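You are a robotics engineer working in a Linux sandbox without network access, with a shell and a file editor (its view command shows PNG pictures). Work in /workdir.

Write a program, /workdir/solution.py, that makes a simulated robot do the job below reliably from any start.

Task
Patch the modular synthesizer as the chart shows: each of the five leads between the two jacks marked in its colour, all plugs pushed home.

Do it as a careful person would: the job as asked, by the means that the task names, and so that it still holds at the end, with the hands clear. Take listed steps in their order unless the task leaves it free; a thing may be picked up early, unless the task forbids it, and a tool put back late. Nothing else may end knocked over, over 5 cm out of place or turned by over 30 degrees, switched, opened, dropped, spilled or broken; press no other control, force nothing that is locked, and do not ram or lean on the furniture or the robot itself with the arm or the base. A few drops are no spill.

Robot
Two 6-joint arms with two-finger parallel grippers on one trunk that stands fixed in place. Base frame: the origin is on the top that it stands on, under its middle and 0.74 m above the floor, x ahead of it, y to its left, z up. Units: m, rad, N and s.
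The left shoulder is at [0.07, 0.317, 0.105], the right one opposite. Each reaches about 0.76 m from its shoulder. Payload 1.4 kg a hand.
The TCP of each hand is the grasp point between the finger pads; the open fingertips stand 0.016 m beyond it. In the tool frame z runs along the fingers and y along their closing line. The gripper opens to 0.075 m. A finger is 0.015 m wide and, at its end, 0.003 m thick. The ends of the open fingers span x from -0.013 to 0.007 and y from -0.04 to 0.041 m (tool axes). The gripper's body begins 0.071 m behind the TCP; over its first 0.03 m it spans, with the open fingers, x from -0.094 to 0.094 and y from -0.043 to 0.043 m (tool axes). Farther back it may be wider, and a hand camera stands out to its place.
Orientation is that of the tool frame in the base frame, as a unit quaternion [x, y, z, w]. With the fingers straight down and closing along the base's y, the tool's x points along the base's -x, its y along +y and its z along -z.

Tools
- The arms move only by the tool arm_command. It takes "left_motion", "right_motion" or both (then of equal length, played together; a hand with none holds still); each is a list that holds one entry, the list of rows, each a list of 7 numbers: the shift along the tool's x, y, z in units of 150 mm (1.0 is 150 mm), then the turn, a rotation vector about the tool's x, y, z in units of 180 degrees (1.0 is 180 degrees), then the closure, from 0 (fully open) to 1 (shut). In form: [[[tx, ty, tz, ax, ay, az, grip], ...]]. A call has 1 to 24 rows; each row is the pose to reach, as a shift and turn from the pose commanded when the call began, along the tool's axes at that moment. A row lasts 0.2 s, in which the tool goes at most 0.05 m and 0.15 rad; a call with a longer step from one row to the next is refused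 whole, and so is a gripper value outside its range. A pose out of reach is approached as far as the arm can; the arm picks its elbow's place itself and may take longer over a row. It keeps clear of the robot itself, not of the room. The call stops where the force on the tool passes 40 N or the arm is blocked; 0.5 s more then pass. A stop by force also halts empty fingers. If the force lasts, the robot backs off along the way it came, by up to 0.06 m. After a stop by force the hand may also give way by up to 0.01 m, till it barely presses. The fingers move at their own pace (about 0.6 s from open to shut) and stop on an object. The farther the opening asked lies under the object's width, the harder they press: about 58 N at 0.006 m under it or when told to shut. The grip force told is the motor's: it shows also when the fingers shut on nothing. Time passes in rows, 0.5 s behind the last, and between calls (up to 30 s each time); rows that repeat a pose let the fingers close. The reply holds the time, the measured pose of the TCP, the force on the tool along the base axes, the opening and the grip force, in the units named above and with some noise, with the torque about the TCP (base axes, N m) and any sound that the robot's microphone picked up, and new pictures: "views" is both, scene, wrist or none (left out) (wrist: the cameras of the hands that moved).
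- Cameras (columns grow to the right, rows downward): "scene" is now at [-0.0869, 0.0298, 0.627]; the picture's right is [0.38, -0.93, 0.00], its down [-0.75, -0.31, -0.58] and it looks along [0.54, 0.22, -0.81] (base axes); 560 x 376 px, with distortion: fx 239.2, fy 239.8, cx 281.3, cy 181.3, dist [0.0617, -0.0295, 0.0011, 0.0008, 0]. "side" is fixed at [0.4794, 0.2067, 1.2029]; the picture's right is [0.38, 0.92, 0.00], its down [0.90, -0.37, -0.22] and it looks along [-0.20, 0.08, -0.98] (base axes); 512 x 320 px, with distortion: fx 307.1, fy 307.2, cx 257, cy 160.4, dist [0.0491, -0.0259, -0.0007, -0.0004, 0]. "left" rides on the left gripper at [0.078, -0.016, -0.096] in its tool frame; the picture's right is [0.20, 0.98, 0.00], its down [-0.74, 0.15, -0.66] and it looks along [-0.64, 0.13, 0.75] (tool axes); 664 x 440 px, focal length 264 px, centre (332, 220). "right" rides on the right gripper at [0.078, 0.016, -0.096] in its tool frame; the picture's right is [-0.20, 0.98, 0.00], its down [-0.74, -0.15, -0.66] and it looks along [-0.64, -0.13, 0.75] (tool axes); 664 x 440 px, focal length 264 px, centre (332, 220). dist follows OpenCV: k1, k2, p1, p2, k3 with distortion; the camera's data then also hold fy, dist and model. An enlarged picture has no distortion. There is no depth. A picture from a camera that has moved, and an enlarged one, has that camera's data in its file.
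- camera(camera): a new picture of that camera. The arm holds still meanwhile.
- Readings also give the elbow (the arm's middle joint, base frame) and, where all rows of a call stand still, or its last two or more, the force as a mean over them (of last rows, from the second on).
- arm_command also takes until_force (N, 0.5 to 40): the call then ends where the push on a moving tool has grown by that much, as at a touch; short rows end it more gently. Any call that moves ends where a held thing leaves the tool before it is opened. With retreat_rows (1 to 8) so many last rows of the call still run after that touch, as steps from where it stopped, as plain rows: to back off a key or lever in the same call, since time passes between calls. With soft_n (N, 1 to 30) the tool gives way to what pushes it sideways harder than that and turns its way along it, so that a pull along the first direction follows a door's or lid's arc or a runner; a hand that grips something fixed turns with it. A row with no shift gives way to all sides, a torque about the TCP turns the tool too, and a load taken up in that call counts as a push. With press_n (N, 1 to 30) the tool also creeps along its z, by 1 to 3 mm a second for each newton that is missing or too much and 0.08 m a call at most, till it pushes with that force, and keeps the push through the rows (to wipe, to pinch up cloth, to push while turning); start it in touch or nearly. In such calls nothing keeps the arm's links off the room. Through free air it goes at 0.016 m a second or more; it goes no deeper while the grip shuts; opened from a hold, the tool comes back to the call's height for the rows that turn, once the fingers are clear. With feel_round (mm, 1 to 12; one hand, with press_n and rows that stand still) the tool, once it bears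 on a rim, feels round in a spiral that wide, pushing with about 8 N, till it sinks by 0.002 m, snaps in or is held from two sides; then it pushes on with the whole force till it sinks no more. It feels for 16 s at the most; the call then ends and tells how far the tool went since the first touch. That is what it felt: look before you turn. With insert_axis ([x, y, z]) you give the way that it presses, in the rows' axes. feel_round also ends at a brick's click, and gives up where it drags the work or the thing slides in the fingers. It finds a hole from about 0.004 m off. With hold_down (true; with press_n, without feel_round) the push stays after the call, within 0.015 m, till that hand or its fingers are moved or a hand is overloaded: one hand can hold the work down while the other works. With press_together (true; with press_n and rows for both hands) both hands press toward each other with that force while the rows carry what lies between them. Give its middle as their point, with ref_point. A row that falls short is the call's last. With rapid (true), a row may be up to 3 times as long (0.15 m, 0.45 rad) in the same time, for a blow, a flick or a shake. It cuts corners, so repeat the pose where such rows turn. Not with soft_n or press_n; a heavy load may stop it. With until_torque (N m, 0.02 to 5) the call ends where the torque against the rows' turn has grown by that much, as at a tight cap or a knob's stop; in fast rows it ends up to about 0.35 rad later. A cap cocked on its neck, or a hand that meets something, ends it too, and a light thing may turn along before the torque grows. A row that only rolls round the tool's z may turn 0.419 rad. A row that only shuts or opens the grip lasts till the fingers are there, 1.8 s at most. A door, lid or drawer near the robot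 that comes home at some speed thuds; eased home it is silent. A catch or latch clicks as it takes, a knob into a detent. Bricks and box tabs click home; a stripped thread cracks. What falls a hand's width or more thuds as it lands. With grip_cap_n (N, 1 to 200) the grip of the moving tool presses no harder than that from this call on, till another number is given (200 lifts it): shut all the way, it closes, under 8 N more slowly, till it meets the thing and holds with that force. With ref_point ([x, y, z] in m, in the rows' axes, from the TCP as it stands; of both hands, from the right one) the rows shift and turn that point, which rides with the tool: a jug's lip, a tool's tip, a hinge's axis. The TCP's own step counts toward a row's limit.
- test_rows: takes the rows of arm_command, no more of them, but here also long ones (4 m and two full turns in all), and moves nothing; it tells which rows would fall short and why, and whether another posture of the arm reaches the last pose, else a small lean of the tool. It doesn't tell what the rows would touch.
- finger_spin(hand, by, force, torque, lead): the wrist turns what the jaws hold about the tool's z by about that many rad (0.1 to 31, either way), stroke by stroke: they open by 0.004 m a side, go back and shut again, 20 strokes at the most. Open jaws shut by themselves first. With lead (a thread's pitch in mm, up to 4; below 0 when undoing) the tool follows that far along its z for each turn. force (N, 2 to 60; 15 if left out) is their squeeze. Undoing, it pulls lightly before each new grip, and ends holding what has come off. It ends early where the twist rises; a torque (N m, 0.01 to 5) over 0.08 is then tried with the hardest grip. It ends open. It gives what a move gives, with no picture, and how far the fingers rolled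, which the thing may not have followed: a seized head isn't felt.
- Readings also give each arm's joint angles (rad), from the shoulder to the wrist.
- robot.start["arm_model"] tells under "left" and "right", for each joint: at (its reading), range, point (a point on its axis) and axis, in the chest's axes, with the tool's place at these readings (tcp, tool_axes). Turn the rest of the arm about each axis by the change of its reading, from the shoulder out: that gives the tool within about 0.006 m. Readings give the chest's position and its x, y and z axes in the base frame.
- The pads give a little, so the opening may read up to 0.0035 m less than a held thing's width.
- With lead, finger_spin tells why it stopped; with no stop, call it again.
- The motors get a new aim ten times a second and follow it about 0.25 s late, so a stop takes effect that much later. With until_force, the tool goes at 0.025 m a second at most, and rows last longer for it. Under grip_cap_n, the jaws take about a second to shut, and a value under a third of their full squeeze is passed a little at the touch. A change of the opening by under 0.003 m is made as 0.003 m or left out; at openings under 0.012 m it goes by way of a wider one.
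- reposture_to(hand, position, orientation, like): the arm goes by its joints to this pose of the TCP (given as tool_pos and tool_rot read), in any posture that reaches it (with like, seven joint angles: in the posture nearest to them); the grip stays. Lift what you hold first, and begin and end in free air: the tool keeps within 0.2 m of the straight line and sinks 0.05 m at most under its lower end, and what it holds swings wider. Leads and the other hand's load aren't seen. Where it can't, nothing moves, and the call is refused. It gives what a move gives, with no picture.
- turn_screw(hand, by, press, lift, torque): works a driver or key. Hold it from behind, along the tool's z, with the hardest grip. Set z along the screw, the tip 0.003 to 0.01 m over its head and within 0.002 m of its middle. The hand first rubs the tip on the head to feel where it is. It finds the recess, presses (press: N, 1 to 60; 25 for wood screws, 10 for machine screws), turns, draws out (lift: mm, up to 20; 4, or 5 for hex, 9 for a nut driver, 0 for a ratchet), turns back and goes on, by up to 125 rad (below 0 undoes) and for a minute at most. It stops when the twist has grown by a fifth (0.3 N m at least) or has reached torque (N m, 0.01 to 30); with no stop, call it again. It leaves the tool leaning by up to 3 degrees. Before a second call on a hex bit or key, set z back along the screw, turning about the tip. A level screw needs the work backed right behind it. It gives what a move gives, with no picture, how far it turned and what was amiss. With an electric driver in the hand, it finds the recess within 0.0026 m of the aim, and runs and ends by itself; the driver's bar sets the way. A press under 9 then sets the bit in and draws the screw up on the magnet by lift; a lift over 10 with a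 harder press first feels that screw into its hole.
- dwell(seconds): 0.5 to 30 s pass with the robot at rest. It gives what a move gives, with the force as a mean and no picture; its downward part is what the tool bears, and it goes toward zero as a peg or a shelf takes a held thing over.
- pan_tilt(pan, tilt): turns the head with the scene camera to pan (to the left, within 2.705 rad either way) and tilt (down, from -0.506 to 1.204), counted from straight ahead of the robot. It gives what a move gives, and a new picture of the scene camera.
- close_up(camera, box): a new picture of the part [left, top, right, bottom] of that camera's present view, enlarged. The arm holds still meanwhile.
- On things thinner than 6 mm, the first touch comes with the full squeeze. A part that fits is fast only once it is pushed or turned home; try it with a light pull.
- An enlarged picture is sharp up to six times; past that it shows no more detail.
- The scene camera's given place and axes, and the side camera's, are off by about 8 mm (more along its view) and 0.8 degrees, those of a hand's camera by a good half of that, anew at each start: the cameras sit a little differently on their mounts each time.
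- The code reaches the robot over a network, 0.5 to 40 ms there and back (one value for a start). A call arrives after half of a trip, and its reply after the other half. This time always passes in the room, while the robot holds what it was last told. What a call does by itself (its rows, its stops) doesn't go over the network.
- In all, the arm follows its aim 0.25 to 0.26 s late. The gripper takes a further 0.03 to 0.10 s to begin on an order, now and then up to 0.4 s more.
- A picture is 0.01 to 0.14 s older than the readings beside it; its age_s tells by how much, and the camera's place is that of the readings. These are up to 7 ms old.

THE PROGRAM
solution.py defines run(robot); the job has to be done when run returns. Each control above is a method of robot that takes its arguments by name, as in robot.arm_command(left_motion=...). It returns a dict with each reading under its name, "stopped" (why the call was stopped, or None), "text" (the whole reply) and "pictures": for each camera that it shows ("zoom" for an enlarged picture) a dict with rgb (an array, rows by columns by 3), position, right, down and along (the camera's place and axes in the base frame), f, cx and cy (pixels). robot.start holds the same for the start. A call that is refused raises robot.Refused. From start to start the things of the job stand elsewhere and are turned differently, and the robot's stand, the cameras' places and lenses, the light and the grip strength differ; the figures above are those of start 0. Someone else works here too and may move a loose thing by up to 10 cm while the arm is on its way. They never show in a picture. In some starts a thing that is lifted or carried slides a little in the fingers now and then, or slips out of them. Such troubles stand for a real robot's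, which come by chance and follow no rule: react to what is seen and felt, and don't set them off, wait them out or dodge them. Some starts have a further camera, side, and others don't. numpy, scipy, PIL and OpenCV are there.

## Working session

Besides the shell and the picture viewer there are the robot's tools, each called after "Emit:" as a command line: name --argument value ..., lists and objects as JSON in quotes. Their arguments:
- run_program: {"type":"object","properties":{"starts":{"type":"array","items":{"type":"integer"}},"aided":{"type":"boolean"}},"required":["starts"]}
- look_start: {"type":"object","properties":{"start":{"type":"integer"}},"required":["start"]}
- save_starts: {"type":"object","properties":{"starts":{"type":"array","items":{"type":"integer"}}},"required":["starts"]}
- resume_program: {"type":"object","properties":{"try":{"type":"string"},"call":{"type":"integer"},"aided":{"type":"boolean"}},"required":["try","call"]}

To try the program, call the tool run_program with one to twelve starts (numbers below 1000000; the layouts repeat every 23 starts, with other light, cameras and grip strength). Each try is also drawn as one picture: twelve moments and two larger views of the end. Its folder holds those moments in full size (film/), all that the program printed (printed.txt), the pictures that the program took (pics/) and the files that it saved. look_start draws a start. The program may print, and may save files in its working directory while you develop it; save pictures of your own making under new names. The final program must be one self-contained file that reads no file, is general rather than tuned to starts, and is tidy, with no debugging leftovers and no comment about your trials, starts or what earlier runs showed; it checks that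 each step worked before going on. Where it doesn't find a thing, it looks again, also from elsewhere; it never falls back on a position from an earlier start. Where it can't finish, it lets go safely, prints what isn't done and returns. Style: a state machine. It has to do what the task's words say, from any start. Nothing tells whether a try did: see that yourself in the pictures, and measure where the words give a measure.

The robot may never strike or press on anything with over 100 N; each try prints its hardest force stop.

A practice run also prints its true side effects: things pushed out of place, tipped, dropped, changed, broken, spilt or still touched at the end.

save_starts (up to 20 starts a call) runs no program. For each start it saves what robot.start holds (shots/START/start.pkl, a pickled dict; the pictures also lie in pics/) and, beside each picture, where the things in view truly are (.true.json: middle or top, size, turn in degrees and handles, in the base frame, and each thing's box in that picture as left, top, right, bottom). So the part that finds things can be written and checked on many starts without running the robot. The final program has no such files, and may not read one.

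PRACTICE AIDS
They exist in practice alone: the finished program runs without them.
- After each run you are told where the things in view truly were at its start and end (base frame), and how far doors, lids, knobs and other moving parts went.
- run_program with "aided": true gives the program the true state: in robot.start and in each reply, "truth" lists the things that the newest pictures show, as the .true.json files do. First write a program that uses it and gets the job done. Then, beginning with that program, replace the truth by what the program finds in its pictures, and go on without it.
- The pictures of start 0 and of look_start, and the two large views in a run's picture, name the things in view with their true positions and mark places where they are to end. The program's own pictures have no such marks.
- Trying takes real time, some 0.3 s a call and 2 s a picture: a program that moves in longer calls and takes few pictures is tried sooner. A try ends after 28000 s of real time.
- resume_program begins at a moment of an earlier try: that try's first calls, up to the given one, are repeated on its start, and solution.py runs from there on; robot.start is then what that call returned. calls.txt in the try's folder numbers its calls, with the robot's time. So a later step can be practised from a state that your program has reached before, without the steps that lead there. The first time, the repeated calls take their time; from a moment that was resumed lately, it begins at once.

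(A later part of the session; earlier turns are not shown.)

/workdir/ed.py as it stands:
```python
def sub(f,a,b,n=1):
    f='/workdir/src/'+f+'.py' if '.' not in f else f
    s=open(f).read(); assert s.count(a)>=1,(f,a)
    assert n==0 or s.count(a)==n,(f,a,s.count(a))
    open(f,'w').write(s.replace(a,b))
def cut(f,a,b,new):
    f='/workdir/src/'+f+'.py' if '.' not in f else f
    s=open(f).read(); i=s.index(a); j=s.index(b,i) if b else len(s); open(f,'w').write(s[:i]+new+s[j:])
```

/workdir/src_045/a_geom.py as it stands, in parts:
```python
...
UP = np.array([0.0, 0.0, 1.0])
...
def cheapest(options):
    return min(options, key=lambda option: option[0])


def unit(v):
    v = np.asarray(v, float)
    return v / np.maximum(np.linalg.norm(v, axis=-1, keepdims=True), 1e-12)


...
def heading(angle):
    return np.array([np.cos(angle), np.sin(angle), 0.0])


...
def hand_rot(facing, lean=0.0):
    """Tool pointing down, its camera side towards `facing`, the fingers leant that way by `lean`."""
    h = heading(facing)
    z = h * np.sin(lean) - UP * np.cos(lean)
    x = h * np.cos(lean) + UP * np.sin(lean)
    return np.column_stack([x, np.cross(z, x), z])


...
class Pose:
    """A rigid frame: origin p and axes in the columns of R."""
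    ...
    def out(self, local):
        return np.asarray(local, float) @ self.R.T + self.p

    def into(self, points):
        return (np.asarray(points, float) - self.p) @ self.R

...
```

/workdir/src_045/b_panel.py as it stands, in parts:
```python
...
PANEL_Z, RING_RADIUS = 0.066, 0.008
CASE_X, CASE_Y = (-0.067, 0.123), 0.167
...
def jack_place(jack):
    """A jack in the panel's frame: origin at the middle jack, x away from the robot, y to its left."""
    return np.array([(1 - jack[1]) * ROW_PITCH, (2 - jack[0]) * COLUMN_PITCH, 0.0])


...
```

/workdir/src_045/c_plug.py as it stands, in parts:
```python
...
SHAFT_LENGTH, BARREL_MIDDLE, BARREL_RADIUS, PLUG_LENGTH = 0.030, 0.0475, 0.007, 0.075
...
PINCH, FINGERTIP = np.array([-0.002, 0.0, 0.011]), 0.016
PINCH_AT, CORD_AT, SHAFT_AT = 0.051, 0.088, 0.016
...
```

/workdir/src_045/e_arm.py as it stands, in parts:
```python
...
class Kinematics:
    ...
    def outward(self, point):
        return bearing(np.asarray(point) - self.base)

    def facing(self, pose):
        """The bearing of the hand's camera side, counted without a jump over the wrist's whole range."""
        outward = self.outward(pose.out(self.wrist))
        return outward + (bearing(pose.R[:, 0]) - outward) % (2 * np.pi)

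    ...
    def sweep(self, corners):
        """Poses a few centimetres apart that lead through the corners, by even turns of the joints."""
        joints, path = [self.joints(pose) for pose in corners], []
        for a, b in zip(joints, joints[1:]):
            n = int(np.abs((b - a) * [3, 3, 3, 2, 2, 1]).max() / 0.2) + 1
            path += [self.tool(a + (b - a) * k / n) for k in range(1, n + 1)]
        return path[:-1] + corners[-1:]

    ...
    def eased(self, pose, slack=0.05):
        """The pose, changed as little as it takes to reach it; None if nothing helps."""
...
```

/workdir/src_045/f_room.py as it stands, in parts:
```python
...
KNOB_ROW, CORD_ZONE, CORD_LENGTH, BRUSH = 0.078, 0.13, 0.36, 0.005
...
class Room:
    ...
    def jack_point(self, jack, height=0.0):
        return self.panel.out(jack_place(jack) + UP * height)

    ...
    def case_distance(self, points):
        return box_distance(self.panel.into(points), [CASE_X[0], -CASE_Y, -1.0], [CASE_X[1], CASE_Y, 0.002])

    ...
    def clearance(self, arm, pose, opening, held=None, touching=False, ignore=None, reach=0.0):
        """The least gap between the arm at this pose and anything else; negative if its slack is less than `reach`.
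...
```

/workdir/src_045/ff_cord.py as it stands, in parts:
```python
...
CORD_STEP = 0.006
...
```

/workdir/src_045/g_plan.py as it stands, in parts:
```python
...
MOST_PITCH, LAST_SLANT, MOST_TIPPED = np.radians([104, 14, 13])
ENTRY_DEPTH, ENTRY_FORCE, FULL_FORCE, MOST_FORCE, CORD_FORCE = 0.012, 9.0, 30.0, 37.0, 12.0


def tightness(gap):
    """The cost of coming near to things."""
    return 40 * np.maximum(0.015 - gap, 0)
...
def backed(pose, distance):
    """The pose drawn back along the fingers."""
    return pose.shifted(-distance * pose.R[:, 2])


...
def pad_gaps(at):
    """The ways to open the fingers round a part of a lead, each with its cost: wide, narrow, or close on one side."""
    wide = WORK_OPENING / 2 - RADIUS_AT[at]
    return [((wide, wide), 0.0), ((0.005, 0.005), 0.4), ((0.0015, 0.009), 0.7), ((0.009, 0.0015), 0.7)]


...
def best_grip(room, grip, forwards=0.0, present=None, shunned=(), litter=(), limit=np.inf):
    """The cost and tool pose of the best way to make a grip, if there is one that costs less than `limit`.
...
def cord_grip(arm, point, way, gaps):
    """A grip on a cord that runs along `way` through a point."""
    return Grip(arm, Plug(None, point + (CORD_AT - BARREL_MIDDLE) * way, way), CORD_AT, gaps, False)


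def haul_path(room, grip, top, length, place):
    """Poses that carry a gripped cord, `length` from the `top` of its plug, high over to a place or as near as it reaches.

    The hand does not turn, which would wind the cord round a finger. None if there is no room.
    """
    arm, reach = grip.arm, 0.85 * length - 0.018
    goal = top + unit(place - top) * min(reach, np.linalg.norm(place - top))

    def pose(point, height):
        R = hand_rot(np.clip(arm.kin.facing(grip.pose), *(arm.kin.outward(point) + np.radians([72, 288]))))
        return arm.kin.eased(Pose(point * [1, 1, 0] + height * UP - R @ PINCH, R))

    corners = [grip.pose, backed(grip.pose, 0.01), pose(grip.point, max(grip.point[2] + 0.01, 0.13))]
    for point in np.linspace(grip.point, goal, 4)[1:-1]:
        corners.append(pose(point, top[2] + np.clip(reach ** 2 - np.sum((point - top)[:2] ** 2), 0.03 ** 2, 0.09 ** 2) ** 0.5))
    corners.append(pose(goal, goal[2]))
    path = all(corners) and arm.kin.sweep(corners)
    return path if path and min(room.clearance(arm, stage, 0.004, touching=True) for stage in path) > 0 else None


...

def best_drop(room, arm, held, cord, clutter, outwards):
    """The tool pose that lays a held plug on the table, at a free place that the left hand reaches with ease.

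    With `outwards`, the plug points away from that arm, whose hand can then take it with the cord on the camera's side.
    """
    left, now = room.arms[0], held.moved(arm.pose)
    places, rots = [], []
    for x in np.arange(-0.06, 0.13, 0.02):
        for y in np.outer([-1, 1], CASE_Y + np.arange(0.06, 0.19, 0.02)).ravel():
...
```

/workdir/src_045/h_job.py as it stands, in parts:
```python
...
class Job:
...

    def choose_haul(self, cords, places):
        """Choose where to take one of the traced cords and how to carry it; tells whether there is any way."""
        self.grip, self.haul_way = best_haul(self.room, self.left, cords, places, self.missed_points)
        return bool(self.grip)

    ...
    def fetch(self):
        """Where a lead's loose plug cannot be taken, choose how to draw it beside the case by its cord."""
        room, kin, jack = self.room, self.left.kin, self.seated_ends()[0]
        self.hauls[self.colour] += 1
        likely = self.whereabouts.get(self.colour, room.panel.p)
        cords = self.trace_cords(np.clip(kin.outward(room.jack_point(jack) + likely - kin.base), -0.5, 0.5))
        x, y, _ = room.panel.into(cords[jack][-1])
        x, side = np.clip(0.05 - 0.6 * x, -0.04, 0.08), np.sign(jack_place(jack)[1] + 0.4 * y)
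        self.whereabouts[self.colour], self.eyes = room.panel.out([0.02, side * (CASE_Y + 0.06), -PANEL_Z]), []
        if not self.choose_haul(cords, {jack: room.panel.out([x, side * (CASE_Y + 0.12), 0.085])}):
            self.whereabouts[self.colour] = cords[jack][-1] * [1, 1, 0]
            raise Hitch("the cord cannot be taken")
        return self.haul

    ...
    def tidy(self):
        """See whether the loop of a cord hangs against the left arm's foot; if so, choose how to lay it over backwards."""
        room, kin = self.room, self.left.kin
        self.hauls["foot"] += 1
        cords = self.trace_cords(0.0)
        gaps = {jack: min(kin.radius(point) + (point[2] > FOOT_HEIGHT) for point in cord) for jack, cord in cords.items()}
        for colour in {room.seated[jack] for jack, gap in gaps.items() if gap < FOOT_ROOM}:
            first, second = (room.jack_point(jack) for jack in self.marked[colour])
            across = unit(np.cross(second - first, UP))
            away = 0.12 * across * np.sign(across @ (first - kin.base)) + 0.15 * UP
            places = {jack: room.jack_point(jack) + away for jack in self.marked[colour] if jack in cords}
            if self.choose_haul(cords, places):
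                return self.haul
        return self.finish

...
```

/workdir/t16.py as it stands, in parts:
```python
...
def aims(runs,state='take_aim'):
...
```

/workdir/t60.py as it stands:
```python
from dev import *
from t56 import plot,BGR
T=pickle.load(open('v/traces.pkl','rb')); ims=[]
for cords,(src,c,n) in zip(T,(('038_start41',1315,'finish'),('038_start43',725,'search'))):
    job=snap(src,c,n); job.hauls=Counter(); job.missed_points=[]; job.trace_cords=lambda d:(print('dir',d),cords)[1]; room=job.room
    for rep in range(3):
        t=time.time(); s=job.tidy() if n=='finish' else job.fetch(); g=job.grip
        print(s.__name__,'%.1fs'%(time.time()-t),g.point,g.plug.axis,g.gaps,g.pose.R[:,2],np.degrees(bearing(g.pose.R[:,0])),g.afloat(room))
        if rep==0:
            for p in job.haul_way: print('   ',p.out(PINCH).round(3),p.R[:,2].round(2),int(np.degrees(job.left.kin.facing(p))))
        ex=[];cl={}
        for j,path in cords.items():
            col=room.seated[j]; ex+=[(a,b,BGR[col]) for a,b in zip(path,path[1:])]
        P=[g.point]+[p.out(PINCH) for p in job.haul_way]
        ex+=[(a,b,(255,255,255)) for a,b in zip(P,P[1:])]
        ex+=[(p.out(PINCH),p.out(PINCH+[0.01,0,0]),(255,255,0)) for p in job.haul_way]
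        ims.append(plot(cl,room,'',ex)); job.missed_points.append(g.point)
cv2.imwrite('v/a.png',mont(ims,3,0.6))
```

```bash
cd /workdir && cat ed.py && cat src/a_geom.py | sed -n 1,130p && cat src/e_arm.py
```

```text
def sub(f,a,b,n=1):
    f='/workdir/src/'+f+'.py' if '.' not in f else f
    s=open(f).read(); assert s.count(a)>=1,(f,a)
    assert n==0 or s.count(a)==n,(f,a,s.count(a))
    open(f,'w').write(s.replace(a,b))
def cut(f,a,b,new):
    f='/workdir/src/'+f+'.py' if '.' not in f else f
    s=open(f).read(); i=s.index(a); j=s.index(b,i) if b else len(s); open(f,'w').write(s[:i]+new+s[j:])
from collections import Counter
from contextlib import suppress
from copy import copy
from itertools import islice, product, takewhile

import cv2
import numpy as np
from scipy import ndimage
from scipy.optimize import least_squares, minimize
from scipy.spatial.transform import Rotation

UP = np.array([0.0, 0.0, 1.0])


# ------------------------------------------------------------------ geometry

def cheapest(options):
    return min(options, key=lambda option: option[0])


def unit(v):
    v = np.asarray(v, float)
    return v / np.maximum(np.linalg.norm(v, axis=-1, keepdims=True), 1e-12)


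def exp_rot(v):
    return Rotation.from_rotvec(v).as_matrix()


def log_rot(R):
    return Rotation.from_matrix(R).as_rotvec()


def heading(angle):
    return np.array([np.cos(angle), np.sin(angle), 0.0])


def bearing(v):
    return float(np.arctan2(v[1], v[0]))


def wrap(angle):
    return (angle + np.pi) % (2 * np.pi) - np.pi


def hand_rot(facing, lean=0.0):
    """Tool pointing down, its camera side towards `facing`, the fingers leant that way by `lean`."""
    h = heading(facing)
    z = h * np.sin(lean) - UP * np.cos(lean)
    x = h * np.cos(lean) + UP * np.sin(lean)
    return np.column_stack([x, np.cross(z, x), z])


def turn_between(a, b):
    return np.arccos(np.clip((np.sum(a * b, axis=(-2, -1)) - 1) / 2, -1, 1))


def least_rot(a, b):
    """The smallest rotation that takes the direction a to b."""
    return exp_rot(unit(np.cross(a, b)) * np.arccos(np.clip(a @ b, -1, 1)))


def box_distance(points, low, high):
    gap = np.maximum(low - points, points - high)
    return np.linalg.norm(np.maximum(gap, 0), axis=-1) + np.minimum(gap.max(axis=-1), 0)


def rod_distance(points, a, b):
    share = np.clip((points - a) @ (b - a) / max((b - a) @ (b - a), 1e-12), 0, 1)
    return np.linalg.norm(points - a - share[..., None] * (b - a), axis=-1)


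class Pose:
    """A rigid frame: origin p and axes in the columns of R."""

    def __init__(self, p, R):
        self.p, self.R = np.array(p, float), np.array(R, float)

    def out(self, local):
        return np.asarray(local, float) @ self.R.T + self.p

    def into(self, points):
        return (np.asarray(points, float) - self.p) @ self.R

    def __mul__(self, other):
        return Pose(self.out(other.p), self.R @ other.R)

    def inverse(self):
        return Pose(-self.p @ self.R, self.R.T)

    def shifted(self, delta):
        return Pose(self.p + delta, self.R)


class View:
    """An undistorted picture with its pinhole camera."""

    def __init__(self, picture):
        self.rgb = np.ascontiguousarray(picture["rgb"])
        axes = np.column_stack([picture["right"], picture["down"], picture["along"]])
        self.pose = Pose(picture["position"], Rotation.from_matrix(axes).as_matrix())
        self.f = float(picture["f"])
        self.c = np.array([picture["cx"], picture["cy"]], float) - 0.5
        self.size = np.array(self.rgb.shape[1::-1])

    def project(self, points):
        q = self.pose.into(points)
        return self.c + self.f * q[..., :2] / np.maximum(q[..., 2:], 1e-4)

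    def rays(self, pixels):
        xy = (np.asarray(pixels, float) - self.c) / self.f
        return np.concatenate([xy, np.ones_like(xy[..., :1])], -1) @ self.pose.R.T

    def on_plane(self, pixels, frame, height=0.0):
        """Where the pixels' rays come to a height over the frame's xy plane, in that frame."""
        o, d = frame.into(self.pose.p), self.rays(pixels) @ frame.R
        return o + d * (height - o[2]) / d[..., 2:]

    def inside(self, pixels, margin=0):
        return np.all((pixels >= margin) & (pixels <= self.size - 1 - margin), axis=-1)

    def sample(self, image, pixels):
        """The image's values at an array (rows, columns, 2) of pixels."""
        return cv2.remap(image, np.clip(pixels, -1e4, 1e4).astype(np.float32), None, cv2.INTER_LINEAR,
                         borderMode=cv2.BORDER_REPLICATE)


def grid(xs, ys):
    x, y = np.meshgrid(xs, ys, indexing="ij")
    return np.stack([x, y, np.zeros_like(x)], -1)


# ------------------------------------------------------------------ the arms

FULL_OPENING = 0.075
# The joints' stiffness in N m/rad, and by what share the links bend beyond what the joints read.
JOINT_STIFFNESS, UNREAD_FLEX = np.array([80.0, 80.0, 80.0, 10.0, 10.0, 10.0]), 0.3
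# The spheres (x, y, z, radius) round the left hand that the robot keeps off its own arm.
GUARD_SPHERES = np.array([(0.0744, -0.0194, -0.1431, 0.0572), (-0.029, 0.0, -0.0484, 0.0859)])
# Changes that may bring a pose within reach, the least first: a tilt and a shift outwards, and a twist.
EASINGS = sorted(product(np.radians(np.arange(0, 61, 3)), np.arange(0, 0.07, 0.01), (0.0, -0.15, 0.15)),
                 key=lambda change: change[0] + 12 * change[1] + 4 * abs(change[2]))


class Hitch(Exception):
    """A step did not work out."""


class Snag(Hitch):
    """Something holds back the hand of the arm that is given."""


class Kinematics:
    """Closed-form kinematics of one arm, from the model that the robot gives."""

    def __init__(self, start, side):
        model, used = start["arm_model"][side], [0, 1, 3, 4, 5, 6]
        chest = Pose(start["chest position"], np.transpose(start["chest axes"]))
        self.level = np.array([0, 0, np.pi / 2, 0, np.pi / 2, 0])
        self.range = np.array(model["range"])[used]
        chain, points, axes = chest, [], []
        for k, angle in zip(used, self.level):
            point, axis = np.array(model["point"][k]), unit(model["axis"][k])
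            points.append(chain.out(point))
            axes.append(chain.R @ axis)
            R = exp_rot(axis * (angle - model["at"][k]))
            chain = chain * Pose(point - R @ point, R)
        tool = chain * Pose(model["tcp"], Rotation.from_matrix(np.transpose(model["tool_axes"])).as_matrix())
        wrist = np.array([points[4][0], points[4][1], points[5][2]])
        self.base, self.wrist, self.tool_R = points[0] * [1, 1, 0], tool.into(wrist), tool.R
        self.shoulder = (points[1] - self.base)[[0, 2]]
        self.upper, self.fore = (points[2] - points[1])[[0, 2]], (points[3] - points[2])[[0, 2]]
        self.link = wrist[0] - points[3][0]
        self.signs = np.sign([axes[0][2], 1, 1, 1, axes[4][2], axes[5][0]])
        self.guard = GUARD_SPHERES * [1, 1 if side == "left" else -1, 1, 1]

    def outward(self, point):
        return bearing(np.asarray(point) - self.base)

    def facing(self, pose):
        """The bearing of the hand's camera side, counted without a jump over the wrist's whole range."""
        outward = self.outward(pose.out(self.wrist))
        return outward + (bearing(pose.R[:, 0]) - outward) % (2 * np.pi)

    def radius(self, point):
        return float(np.hypot(*(point - self.base)[:2]))

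    def joints(self, pose):
        """The joint angles for a tool pose, limits not applied; the arm is stretched towards one that is too far."""
        wrist = pose.out(self.wrist) - self.base
        turn = bearing(wrist)
        c, s = np.cos(turn), np.sin(turn)
        R = np.array([[c, s, 0], [-s, c, 0], [0, 0, 1]]) @ pose.R @ self.tool_R.T
        pitch, yaw = np.arctan2(-R[2, 0], R[0, 0]), np.arcsin(np.clip(R[1, 0], -1, 1))
        roll = np.arctan2(-R[1, 2], R[1, 1])
        reach = np.array([np.hypot(*wrist[:2]), wrist[2]]) - self.shoulder \
            - self.link * np.array([np.cos(pitch), -np.sin(pitch)])
        a, b = np.hypot(*self.upper), np.hypot(*self.fore)
        d = np.clip(np.hypot(*reach), abs(a - b) + 0.001, a + b - 0.001)
        reach = d * unit(reach)
        upper = np.arctan2(reach[0], reach[1]) - np.arccos((a * a + d * d - b * b) / (2 * a * d))
        rest = reach - a * np.array([np.sin(upper), np.cos(upper)])
        fore = np.arctan2(rest[0], rest[1]) - np.arctan2(*self.fore)
        upper -= np.arctan2(*self.upper)
        return self.level + self.signs * [turn, upper, fore - upper, pitch - fore, yaw, roll]

    def links(self, q):
        """The places of shoulder, elbow, the forearm's end and the wrist at these joint angles."""
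        turn, *bends = (self.signs * (q - self.level))[:4]
        points = [self.shoulder]
        for (x, z), angle in zip((self.upper, self.fore, (self.link, 0.0)), np.cumsum(bends)):
            c, s = np.cos(angle), np.sin(angle)
            points.append(points[-1] + [c * x + s * z, c * z - s * x])
        return self.base + np.array(points) @ [heading(turn), UP]

    def tool(self, q):
        a = self.signs * (q - self.level)
        R = Rotation.from_euler("ZYZ", [a[0], a[1:4].sum(), a[4]]).as_matrix() @ exp_rot([a[5], 0, 0]) @ self.tool_R
        return Pose(self.links(q)[-1] - R @ self.wrist, R)

    def sweep(self, corners):
        """Poses a few centimetres apart that lead through the corners, by even turns of the joints."""
        joints, path = [self.joints(pose) for pose in corners], []
        for a, b in zip(joints, joints[1:]):
            n = int(np.abs((b - a) * [3, 3, 3, 2, 2, 1]).max() / 0.2) + 1
            path += [self.tool(a + (b - a) * k / n) for k in range(1, n + 1)]
        return path[:-1] + corners[-1:]

    def slack(self, pose):
        """How far a pose is within reach: rad to a joint's limit, or tenths of a metre to the arm's own body."""
        q = self.joints(pose)
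        slack = min((q - self.range[:, 0]).min(), (self.range[:, 1] - q).min())
        if slack < -0.2:
            return float(slack)
        centres, (shoulder, elbow, _, wrist) = pose.out(self.guard[:, :3]), self.links(q)
        if np.linalg.norm(wrist - pose.out(self.wrist)) > 1e-4:
            return -1.0
        gaps = np.minimum(rod_distance(centres, self.base, self.base + 0.075 * UP) - 0.05,
                          rod_distance(centres, shoulder, elbow) - 0.0202) - self.guard[:, 3]
        return float(min(slack, 10 * gaps.min()))

    def eased(self, pose, slack=0.05):
        """The pose, changed as little as it takes to reach it; None if nothing helps."""
        out = heading(self.outward(pose.out(self.wrist)))
        for tilt, shift, twist in EASINGS:
            eased = Pose(pose.p + shift * out, exp_rot(np.cross(out, UP) * tilt) @ pose.R @ exp_rot(UP * twist))
            if self.slack(eased) > slack:
                return eased
        return None

    def loaded(self, pose, point, force):
        """The command under which the soft joints keep the tool at `pose` while its `point` pushes with `force`."""
        q = self.joints(pose)
        torque = np.array([(self.tool(q + dq).out(point) - pose.out(point)) @ force for dq in 1e-5 * np.eye(6)]) / 1e-5
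        return self.tool(q + (1 + UNREAD_FLEX) * torque / JOINT_STIFFNESS)


class Arm:
    """One arm with its hand camera.

    `aim` is the commanded tool pose and `pose` the measured one; `snapped` is set when a plug is heard to snap home.
    `mount` is the camera's pose in the tool frame.
    """

    def __init__(self, robot, side):
        self.robot, self.side = robot, side
        self.kin = Kinematics(robot.start, side)
        self.absorb(robot.start)
        self.aim, self.jaws, self.snapped = self.pose, FULL_OPENING, False
        pictures = robot.start["pictures"]
        self.lens = View((pictures if side in pictures else robot.camera(camera=side)["pictures"])[side])
        self.mount, self.calibrated = self.pose.inverse() * self.lens.pose, False
        self.calibrate(self.lens)

    def calibrate(self, view):
        """Unless it is done, correct the camera's place, and a view's with it, by where that view shows the open fingers."""
        view.pose = self.mount
        offset = None if self.calibrated else fingers_offset(view, self.opening)
        if offset is not None:
            self.mount, self.calibrated = self.mount.shifted(-offset), True
        view.pose = self.pose * self.mount

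    def absorb(self, reply):
        side = self.side
        self.reply = reply
        self.pose = Pose(reply[side + "_tool_pos"], Rotation.from_quat(reply[side + "_tool_rot"]).as_matrix())
        self.opening, self.force = reply[side + "_opening"], float(np.linalg.norm(reply[side + "_contact_force"]))

    def motion(self, poses):
        closure = float(np.clip(1 - self.jaws / FULL_OPENING, 0, 1))
        steps = [self.aim.inverse() * pose for pose in poses]
        return {self.side + "_motion": [[[*map(float, s.p / 0.15), *map(float, log_rot(s.R) / np.pi), closure]
                                         for s in steps]]}

    def reaches(self, poses):
        return "fall short" not in self.robot.test_rows(**self.motion(poses))["text"]

    def follow(self, poses, step=0.025, turn=0.1, hold=0, **options):
        """Go through the poses on straight lines, in rows of at most `step` and `turn`."""
        rows, last = [], self.aim
        for pose in poses:
            shift, twist = pose.p - last.p, log_rot(last.R.T @ pose.R)
            n = max(1, int(np.ceil(max(np.linalg.norm(shift) / step, np.linalg.norm(twist) / turn))))
            rows += [Pose(last.p + shift * k / n, last.R @ exp_rot(twist * k / n)) for k in range(1, n + 1)]
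            last = pose
        rows += [last] * hold
        for k in range(0, len(rows), 24):
            self.absorb(self.robot.arm_command(**self.motion(rows[k:k + 24]), **options))
            self.aim, text = rows[k:k + 24][-1], self.reply["text"]
            self.snapped |= "snap" in text
            if "commanded pose is now the measured" in text:
                reason = self.reply["stopped"]
                self.settle()
                raise Hitch(reason)
            if "out of reach" in text:
                self.settle()
                break

    def settle(self):
        """Command the pose that the arm has, after a call that left its command somewhere else."""
        reply, side, self.aim = self.reply, self.side, self.pose
        with suppress(self.robot.Refused):
            self.absorb(self.robot.reposture_to(hand=side, position=reply[side + "_tool_pos"],
                                                orientation=reply[side + "_tool_rot"], like=reply[side + "_joint angles"]))

    def go(self, pose, **options):
        self.follow([pose], **options)

    def shift(self, delta, **options):
        self.go(self.aim.shifted(delta), **options)

    def corrected(self, target):
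        """The command, moved by what the measured pose lacks of the target."""
        lag = self.aim.p - self.pose.p
        return Pose(target.p + unit(lag) * min(np.linalg.norm(lag), 0.012), target.R @ self.pose.R.T @ self.aim.R)

    def lag(self, direction, point=np.zeros(3)):
        """How far a point of the tool trails its command."""
        return float((self.aim.out(point) - self.pose.out(point)) @ direction)

    def bear(self, rest, point, way, ahead, force):
        """Exert a force along `way` at a point of the tool that is `ahead` of the command `rest`; tells how far it is then."""
        self.go(self.kin.loaded(rest.shifted(way * ahead), point, force * way), step=0.004, turn=0.04)
        return (self.pose.out(point) - rest.out(point)) @ way - UNREAD_FLEX * self.lag(way, point)

    def set_jaws(self, opening, **options):
        self.jaws = opening
        self.go(self.aim, **options)

    def look(self, centre=None, zoom=1.0):
        """A picture of the hand camera, enlarged about a point if one is given."""
        self.lens.pose = self.pose * self.mount
        if centre is None:
            view = View(self.robot.camera(camera=self.side)["pictures"][self.side])
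        else:
            view = enlarge(self.robot, self.side, self.lens, centre, zoom)
        view.pose = self.lens.pose
        return view


def enlarge(robot, camera, lens, centre, zoom):
    half = lens.size / (2.0 * zoom)
    middle = np.clip(lens.project(centre), half, lens.size - half)
    box = [float(v) for v in np.r_[middle - half, middle + half]]
    return View(robot.close_up(camera=camera, box=box)["pictures"]["zoom"])


class Head:
    """The scene camera on its pan and tilt mount."""

    def __init__(self, robot):
        self.robot = robot
        self.lens = View(robot.start["pictures"]["scene"])

    def look(self, centre, radius):
        """An undistorted picture of what lies within `radius` of a point; turns the head if it has to."""
        sight = np.asarray(centre) - self.lens.pose.p
        half = self.lens.f * radius / np.linalg.norm(sight)
        if not self.lens.inside(self.lens.project(centre), min(1.3 * half, 0.4 * self.lens.size[1])):
            tilt = min(np.arctan2(-sight[2], np.hypot(*sight[:2])), 1.2)
            self.lens = View(self.robot.pan_tilt(pan=bearing(sight), tilt=float(tilt))["pictures"]["scene"])
        return enlarge(self.robot, "scene", self.lens, centre, max(self.lens.size[1] / (2 * half), 1.05))
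```

```bash
cd /workdir && python3 - <<'E'
exec(open('ed.py').read())
cut('g_plan','def haul_path(','def best_drop(','''def haul_path(room, grip, top, goal):
    """Poses that carry a gripped cord high over the `top` of its plug to a goal; None if there is no room.

    The hand does not turn, which would wind the cord round a finger.
    """
    arm, reach = grip.arm, np.linalg.norm(goal - top)

    def pose(point, height):
        R = hand_rot(np.clip(arm.kin.facing(grip.pose), *(arm.kin.outward(point) + np.radians([72, 288]))))
        return arm.kin.eased(Pose(point * [1, 1, 0] + height * UP - R @ PINCH, R))

    corners = [grip.pose, backed(grip.pose, 0.01), pose(grip.point, max(grip.point[2] + 0.01, 0.13))]
    for point in np.linspace(grip.point, goal, 4)[1:-1]:
        corners.append(pose(point, top[2] + np.clip(reach ** 2 - np.sum((point - top)[:2] ** 2), 0.03 ** 2, 0.09 ** 2) ** 0.5))
    corners.append(pose(goal, goal[2]))
    path = all(corners) and arm.kin.sweep(corners)
    return path if path and min(room.clearance(arm, stage, 0.004, touching=True) for stage in path) > 0 else None


def haul_reach(k):
    """How far from its plug the k-th point of a traced cord can be carried without pulling at it."""
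    return 0.85 * k * CORD_STEP - 0.018


def laying_goals(place, cord, k):
    """Where to carry the k-th point of a cord to lay its loop over towards a place, as a list of (cost, goal)."""
    way = place - cord[0]
    return [(8 * (CORD_LENGTH - k * CORD_STEP), cord[0] + unit(way) * min(haul_reach(k), np.linalg.norm(way)))]


def dragging_goals(room, place, cord, k):
    """Where to carry the k-th point of a cord to drag its loose end to a place on the table, as a list of (cost, goal)."""
    goals = cord[0] + haul_reach(k) * HAUL_WAYS
    offsets, rest = (cord[-1] - goals) * [1, 1, 0], (len(cord) - 1 - k) * CORD_STEP
    spans = np.minimum(np.linalg.norm(offsets, axis=1), np.sqrt(np.maximum(rest ** 2 - (goals[:, 2] - cord[-1, 2]) ** 2, 0)))
    ends = goals * [1, 1, 0] + unit(offsets) * spans[:, None]
    costs = 15 * np.linalg.norm(ends - place, axis=1) + 25 * np.maximum(0.03 - room.case_distance(ends), 0) \\
        + 30 * np.maximum(0.06 - np.linalg.norm((ends - cord[-1])[:, :2], axis=1), 0) + 4 * rest
    return [(costs[n], goals[n]) for n in np.argsort(costs)[:6]]


def best_haul(room, arm, cords, aims, shunned):
    """The best grip on a traced cord, off the `shunned` points, and the path on which to carry it.

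    For each jack whose cord may be taken, `aims` holds the function that gives the goals for a point of that cord.
    """
    points, options = np.concatenate([np.linspace(cord[:-1], cord[1:], 6).reshape(-1, 3) for cord in cords.values()]), []
    for jack, (gaps, narrow) in product(aims, pad_gaps(CORD_AT)[:2]):
        for k in range(9, min(len(cords[jack]) - 2, int(0.8 * CORD_LENGTH / CORD_STEP)), 2):
            extra = narrow + 0.8 * sum(np.linalg.norm(cords[jack][k] - point) < 0.025 for point in shunned)
            options.append(([(cost + extra, goal) for cost, goal in aims[jack](cords[jack], k)], cords[jack], k, gaps))
    best = (np.inf, None, None)
    for goals, cord, k, gaps in sorted(options, key=lambda option: option[0][0][0]):
        if goals[0][0] >= best[0]:
            break
        grip = cord_grip(arm, cord[k], unit(cord[k + 2] - cord[k - 2]), gaps)
        own = np.linalg.norm(points[:, None] - cord[k - 5:k + 6], axis=2).min(axis=1) < 0.006
        litter = points[~own & (points[:, 2] > cord[k, 2] - 0.015)]
        effort, grip.pose = best_grip(room, grip, litter=litter, limit=best[0] - goals[0][0])
        for cost, goal in goals:
            path = grip.pose and cost + effort < best[0] and haul_path(room, grip, cord[0], goal)
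            if path:
                best = cheapest([best, (cost + effort + abs(unit(path[-1].into(cord[0]))[1]), grip, path)])
    return best[1:]


''')
sub('g_plan','''ENTRY_DEPTH, ENTRY_FORCE, FULL_FORCE, MOST_FORCE, CORD_FORCE = 0.012, 9.0, 30.0, 37.0, 12.0
''','''ENTRY_DEPTH, ENTRY_FORCE, FULL_FORCE, MOST_FORCE, CORD_FORCE = 0.012, 9.0, 30.0, 37.0, 12.0
# Ways from the top of a seated plug in which its cord may be drawn out.
HAUL_WAYS = np.array([heading(way) * np.cos(rise) + UP * np.sin(rise)
                      for way in np.radians(np.arange(0, 360, 15)) for rise in np.radians([12, 25, 40])])
''')
sub('a_geom','from copy import copy\n','from copy import copy\nfrom functools import partial\n')
sub('h_job','''    def choose_haul(self, cords, places):''','''    def choose_haul(self, cords, aims):''')
sub('h_job','cords, places, self.missed_points)','cords, aims, self.missed_points)')
cut('h_job','        x, y, _ = room.panel.into(cords[jack][-1])','            self.whereabouts[self.colour] = cords[jack][-1] * [1, 1, 0]','''        side = np.sign(jack_place(jack)[1] + 0.4 * room.panel.into(cords[jack][-1])[1])
        place = room.panel.out([0.0, side * (CASE_Y + 0.06), -PANEL_Z])
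        self.whereabouts[self.colour], self.eyes = place, []
        if not self.choose_haul(cords, {jack: partial(dragging_goals, room, place)}):
''')
sub('h_job','''            places = {jack: room.jack_point(jack) + away for jack in self.marked[colour] if jack in cords}
            if self.choose_haul(cords, places):''','''            aims = {jack: partial(laying_goals, room.jack_point(jack) + away) for jack in self.marked[colour] if jack in cords}
            if self.choose_haul(cords, aims):''')
E
python3 t60.py
```

```text
dir 0.0
haul 4.2s [0.1395 0.3724 0.0701] [-0.8917 -0.3582 -0.2767] (0.0143, 0.0143) [ 0.2006 -0.2316 -0.9519] -163.8927211566217 True
    [0.138 0.374 0.076] [ 0.2  -0.23 -0.95] 196
    [0.138 0.374 0.084] [ 0.16 -0.2  -0.97] 195
    [0.138 0.374 0.093] [ 0.12 -0.16 -0.98] 195
    [0.138 0.374 0.102] [ 0.09 -0.12 -0.99] 195
    [0.139 0.373 0.111] [ 0.07 -0.07 -1.  ] 195
    [0.139 0.373 0.121] [ 0.05 -0.02 -1.  ] 195
    [0.14  0.373 0.13 ] [ 0.04  0.03 -1.  ] 196
    [0.15  0.373 0.143] [ 0.1   0.07 -0.99] 195
    [0.159 0.373 0.157] [ 0.16  0.1  -0.98] 195
    [0.167 0.371 0.171] [ 0.23  0.13 -0.97] 195
    [0.179 0.37  0.171] [ 0.21  0.11 -0.97] 195
    [0.192 0.368 0.17 ] [ 0.19  0.09 -0.98] 195
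    [0.198 0.367 0.167] [ 0.15  0.07 -0.99] 195
    [0.204 0.367 0.164] [ 0.12  0.05 -0.99] 196
    [0.209 0.366 0.16 ] [ 0.08  0.03 -1.  ] 196
    [0.215 0.364 0.156] [ 0.05  0.02 -1.  ] 196
dir 0.0
haul 5.0s [0.1576 0.2977 0.105 ] [-0.6512  0.1653 -0.7407] (0.0143, 0.0143) [-0.0527 -0.1288 -0.9903] 157.75489978949201 True
dir 0.0
haul 5.3s [0.1824 0.2888 0.1287] [-0.7553  0.4359 -0.4894] (0.005, 0.005) [ 0.2387 -0.1378 -0.9613] 150.01218385614706 True
dir 0.4067066497341526
haul 0.5s [0.1438 0.3943 0.0633] [ 0.5943  0.0818 -0.8001] (0.0143, 0.0143) [ 0.2773 -0.1303 -0.9519] -90.37689269857201 True
    [0.142 0.395 0.069] [ 0.28 -0.13 -0.95] 269
    [0.142 0.395 0.078] [ 0.23 -0.12 -0.97] 269
    [0.143 0.395 0.088] [ 0.17 -0.11 -0.98] 269
    [0.143 0.395 0.098] [ 0.13 -0.09 -0.99] 269
    [0.143 0.395 0.109] [ 0.08 -0.06 -0.99] 269
    [0.144 0.395 0.119] [ 0.04 -0.03 -1.  ] 269
    [0.144 0.394 0.13 ] [-0.  0. -1.] 269
    [0.152 0.401 0.15 ] [ 0.07  0.1  -0.99] 269
    [0.16  0.405 0.171] [ 0.14  0.2  -0.97] 270
    [0.165 0.406 0.195] [ 0.21  0.29 -0.93] 271
    [0.171 0.408 0.193] [ 0.19  0.26 -0.95] 271
    [0.178 0.411 0.191] [ 0.18  0.23 -0.96] 270
    [0.184 0.413 0.188] [ 0.16  0.2  -0.97] 270
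    [0.19  0.416 0.184] [ 0.14  0.17 -0.97] 270
    [0.196 0.418 0.18 ] [ 0.12  0.15 -0.98] 270
    [0.203 0.421 0.175] [ 0.1   0.12 -0.99] 269
dir 0.4513783170170357
haul 0.6s [0.1438 0.3943 0.0633] [ 0.5943  0.0818 -0.8001] (0.0143, 0.0143) [ 0.2773 -0.1303 -0.9519] -90.37689269857201 True
dir 0.4513783170170357
haul 0.5s [0.141  0.3866 0.0957] [-0.526   0.4652 -0.7119] (0.0143, 0.0143) [ 0.  0. -1.] 138.508142583111 True
```

View /workdir/v/a.png

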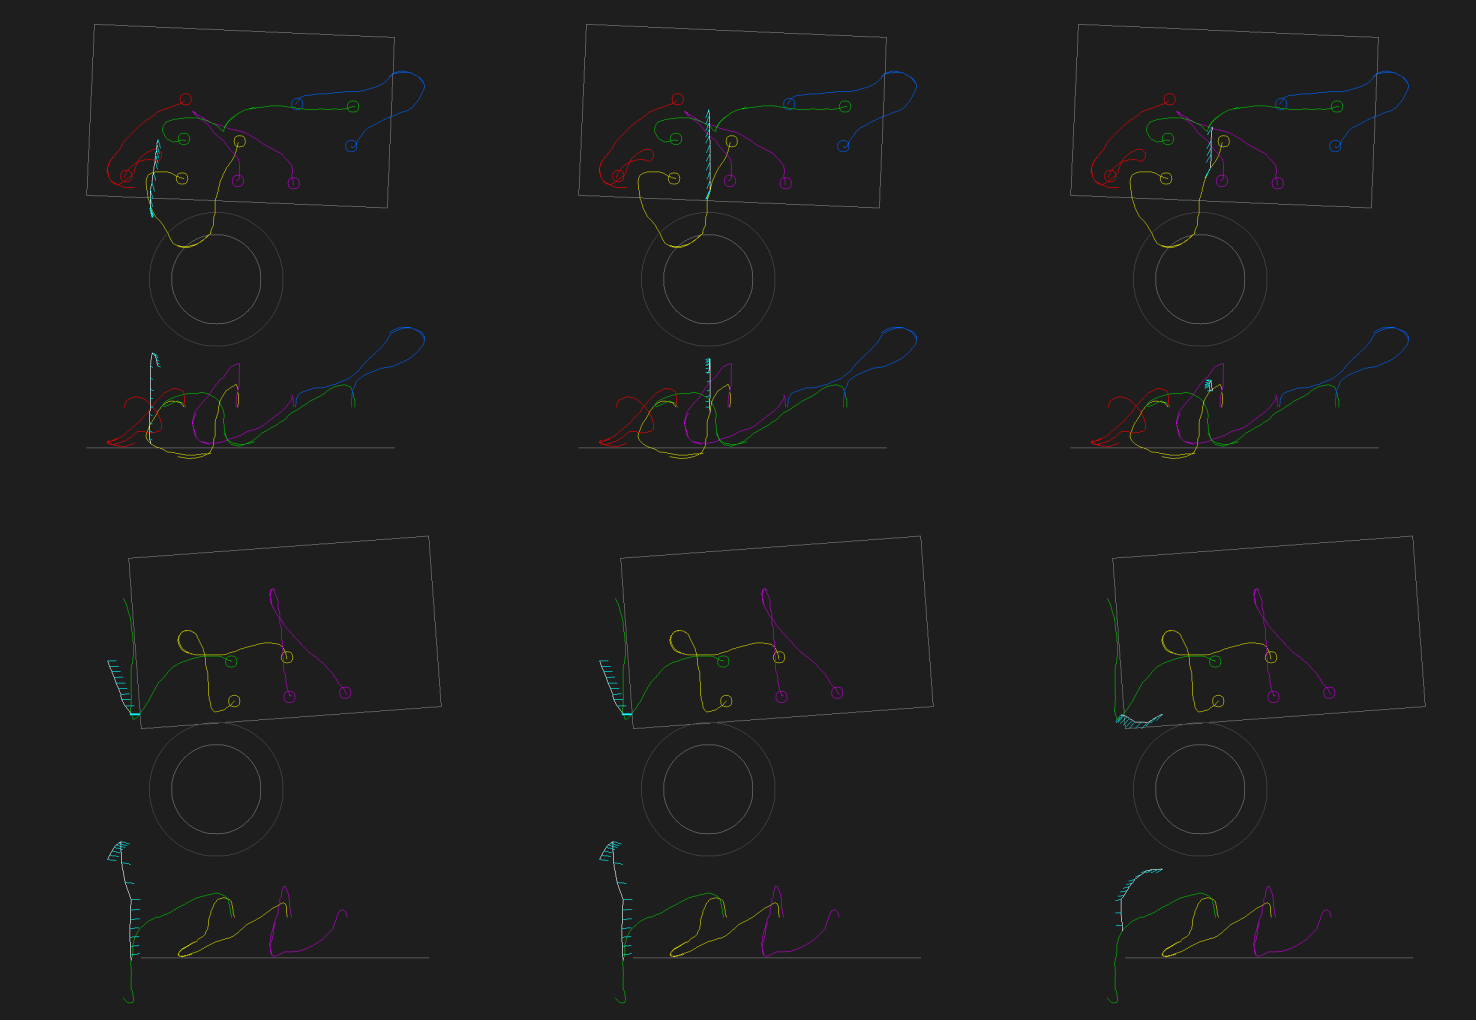

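```bash
cd /workdir && python3 - <<'E'
exec(open('ed.py').read())
cut('g_plan','    goals = cord[0] + haul_reach(k) * HAUL_WAYS','    return [(costs[n], goals[n])','''    goals, tip = cord[0] + haul_reach(k) * HAUL_WAYS, cord[-1] + PLUG_LENGTH * unit(cord[-1] - cord[-4])
    offsets, rest = (tip - goals) * [1, 1, 0], (len(cord) - 1 - k) * CORD_STEP + PLUG_LENGTH
    spans = np.minimum(np.linalg.norm(offsets, axis=1), np.sqrt(np.maximum(rest ** 2 - goals[:, 2] ** 2, 0)))
    tips = goals * [1, 1, 0] + unit(offsets) * spans[:, None]
    costs = 15 * np.linalg.norm(tips - place, axis=1) + 25 * np.maximum(0.03 - room.case_distance(tips), 0) \\
        + 30 * np.maximum(0.07 - np.linalg.norm((tips - tip)[:, :2], axis=1), 0) + 4 * rest
''')
sub('g_plan','to drag its loose end to a place','to drag its loose plug to a place')
E
grep -n "PLUG_LENGTH *=\|PLUG_LENGTH,.*=" src/*.py; sed -i "s/for cords,(src,c,n) in zip(T,/for cords,(src,c,n) in zip(T,/" t60.py; python3 t60.py | tail -24
```

```text
src/c_plug.py:13:SHAFT_LENGTH, BARREL_MIDDLE, BARREL_RADIUS, PLUG_LENGTH = 0.030, 0.0475, 0.007, 0.075
dir 0.0
haul 5.4s [0.1824 0.2888 0.1287] [-0.7553  0.4359 -0.4894] (0.005, 0.005) [ 0.2387 -0.1378 -0.9613] 150.01218385614706 True
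dir 0.4067066497341526
haul 0.8s [0.1374 0.3912 0.0856] [-0.0856  0.2629 -0.961 ] (0.0143, 0.0143) [-0.1034  0.2555 -0.9613] -67.96016902712782 True
    [0.138 0.39  0.091] [-0.1   0.26 -0.96] 292
    [0.137 0.389 0.097] [-0.09  0.22 -0.97] 291
    [0.137 0.389 0.103] [-0.08  0.18 -0.98] 291
    [0.137 0.389 0.11 ] [-0.06  0.14 -0.99] 291
    [0.137 0.389 0.116] [-0.03  0.11 -0.99] 291
    [0.137 0.39  0.123] [-0.01  0.08 -1.  ] 292
    [0.138 0.392 0.13 ] [ 0.02  0.05 -1.  ] 292
    [0.138 0.391 0.138] [ 0.05  0.11 -0.99] 292
    [0.138 0.39  0.146] [ 0.09  0.18 -0.98] 292
    [0.138 0.388 0.154] [ 0.12  0.24 -0.96] 293
    [0.138 0.386 0.163] [ 0.15  0.3  -0.94] 293
    [0.137 0.382 0.171] [ 0.18  0.36 -0.91] 294
    [0.137 0.379 0.176] [ 0.21  0.4  -0.89] 295
    [0.137 0.375 0.181] [ 0.23  0.44 -0.87] 296
    [0.136 0.371 0.187] [ 0.26  0.48 -0.84] 296
    [0.139 0.367 0.197] [ 0.3   0.51 -0.81] 297
dir 0.4513783170170357
haul 0.4s [0.1943 0.3941 0.032 ] [ 0.871  -0.0832 -0.4843] (0.0143, 0.0143) [ 0.5148 -0.3671 -0.7747] -98.72953535648337 True
dir 0.4513783170170357
haul 0.7s [0.1374 0.3912 0.0856] [-0.0856  0.2629 -0.961 ] (0.0143, 0.0143) [-0.1034  0.2555 -0.9613] -67.96016902712782 True
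```

```bash
cd /workdir && cat resm.sh && ./resm.sh haul 038_start41:1315 038_start43:725
```

```text
#!/bin/bash
# resm.sh EXP RUN:CALL ... : resume program for several moments (picks the snapshot by the robot's time)
cd /workdir
e=$1; shift
cat src/*.py dbg.py > solution.py
python3 - "$@" >> solution.py <<'P'
import glob,zlib,base64,sys,os,re
B={}
for a in sys.argv[1:]:
    run,call=a.split(':')
    f=sorted(glob.glob('runs/%s/state_%s_*.pkl'%(run,call)),key=os.path.getmtime)[-1]
    t=[float(l.split()[1]) for l in open('runs/%s/calls.txt'%run) if l.split() and l.split()[0]==call][0]
    print(f,t,file=sys.stderr); B[t]=base64.b64encode(zlib.compress(open(f,'rb').read()))
print('BLOBS=%r'%B)
print("def resumed(robot): return restore(robot,BLOBS[min(BLOBS,key=lambda t:abs(t-robot.start['time']))])")
P
cat exp/$e.py >> solution.py
python3 -m py_compile solution.py
runs/038_start41/state_1315_finish.pkl 1340.4
runs/038_start43/state_725_search.pkl 737.4
```

Emit:
resume_program --try "038_start43" --call 725 --aided true

```text
start 43: the program ran to its end; ended at 858 s after 129 calls; force stops 0; side effects: ms green lead b is still touched; picture: runs/046_start43/film.png
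truly, at the start (base frame, m): red patch lead middle [0.27, 0.766, 0.003]; red patch plug middle [0.282, 0.641, 0.007], turned 178.0 degrees; red patch plug middle [0.242, 0.643, 0.007], turned 179.0 degrees; yellow patch lead middle [0.309, -0.251, 0.004]; yellow patch plug middle [0.25, -0.14, 0.007], turned 22.0 degrees; yellow patch plug middle [0.279, -0.131, 0.007], turned 15.0 degrees; green patch lead middle [0.457, 0.687, 0.003]; green patch plug middle [0.453, 0.562, 0.007], turned 171.0 degrees; green patch plug middle [0.414, 0.569, 0.007], turned 171.0 degrees; blue patch lead middle [0.35, -0.258, 0.004]; blue patch plug middle [0.347, -0.137, 0.007], turned 1.0 degrees; blue patch plug middle [0.386, -0.136, 0.007], turned 162.0 degrees; purple patch lead middle [0.486, -0.146, 0.003]; purple patch plug middle [0.432, -0.033, 0.007], turned 18.0 degrees; purple patch plug middle [0.471, -0.022, 0.007], turned 18.0 degrees; modular synthesizer middle [0.229, 0.221, 0.04], turned -86.0 degrees
truly, at the end (base frame, m): red patch lead middle [0.27, 0.766, 0.003]; red patch plug middle [0.282, 0.641, 0.007], turned 178.0 degrees; red patch plug middle [0.242, 0.643, 0.007], turned 179.0 degrees; yellow patch lead middle [0.197, 0.29, 0.101]; yellow patch plug middle [0.155, 0.278, 0.074], turned -173.0 degrees; yellow patch plug middle [0.203, 0.219, 0.074], turned -46.0 degrees; green patch lead middle [0.169, 0.362, 0.099]; green patch plug middle [0.199, 0.281, 0.074], turned -95.0 degrees; green patch plug middle [0.276, 0.459, 0.068], turned 131.0 degrees; blue patch lead middle [0.202, -0.06, 0.003]; blue patch plug middle [0.301, 0.034, 0.007], turned -52.0 degrees; blue patch plug middle [0.328, -0.062, 0.007], turned -74.0 degrees; purple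 patch lead middle [0.217, 0.21, 0.106]; purple patch plug middle [0.159, 0.216, 0.074], turned -11.0 degrees; purple patch plug middle [0.163, 0.155, 0.074], turned -63.0 degrees; modular synthesizer middle [0.229, 0.221, 0.04], turned -86.0 degrees
seated 5 home 5 hitches 2
```

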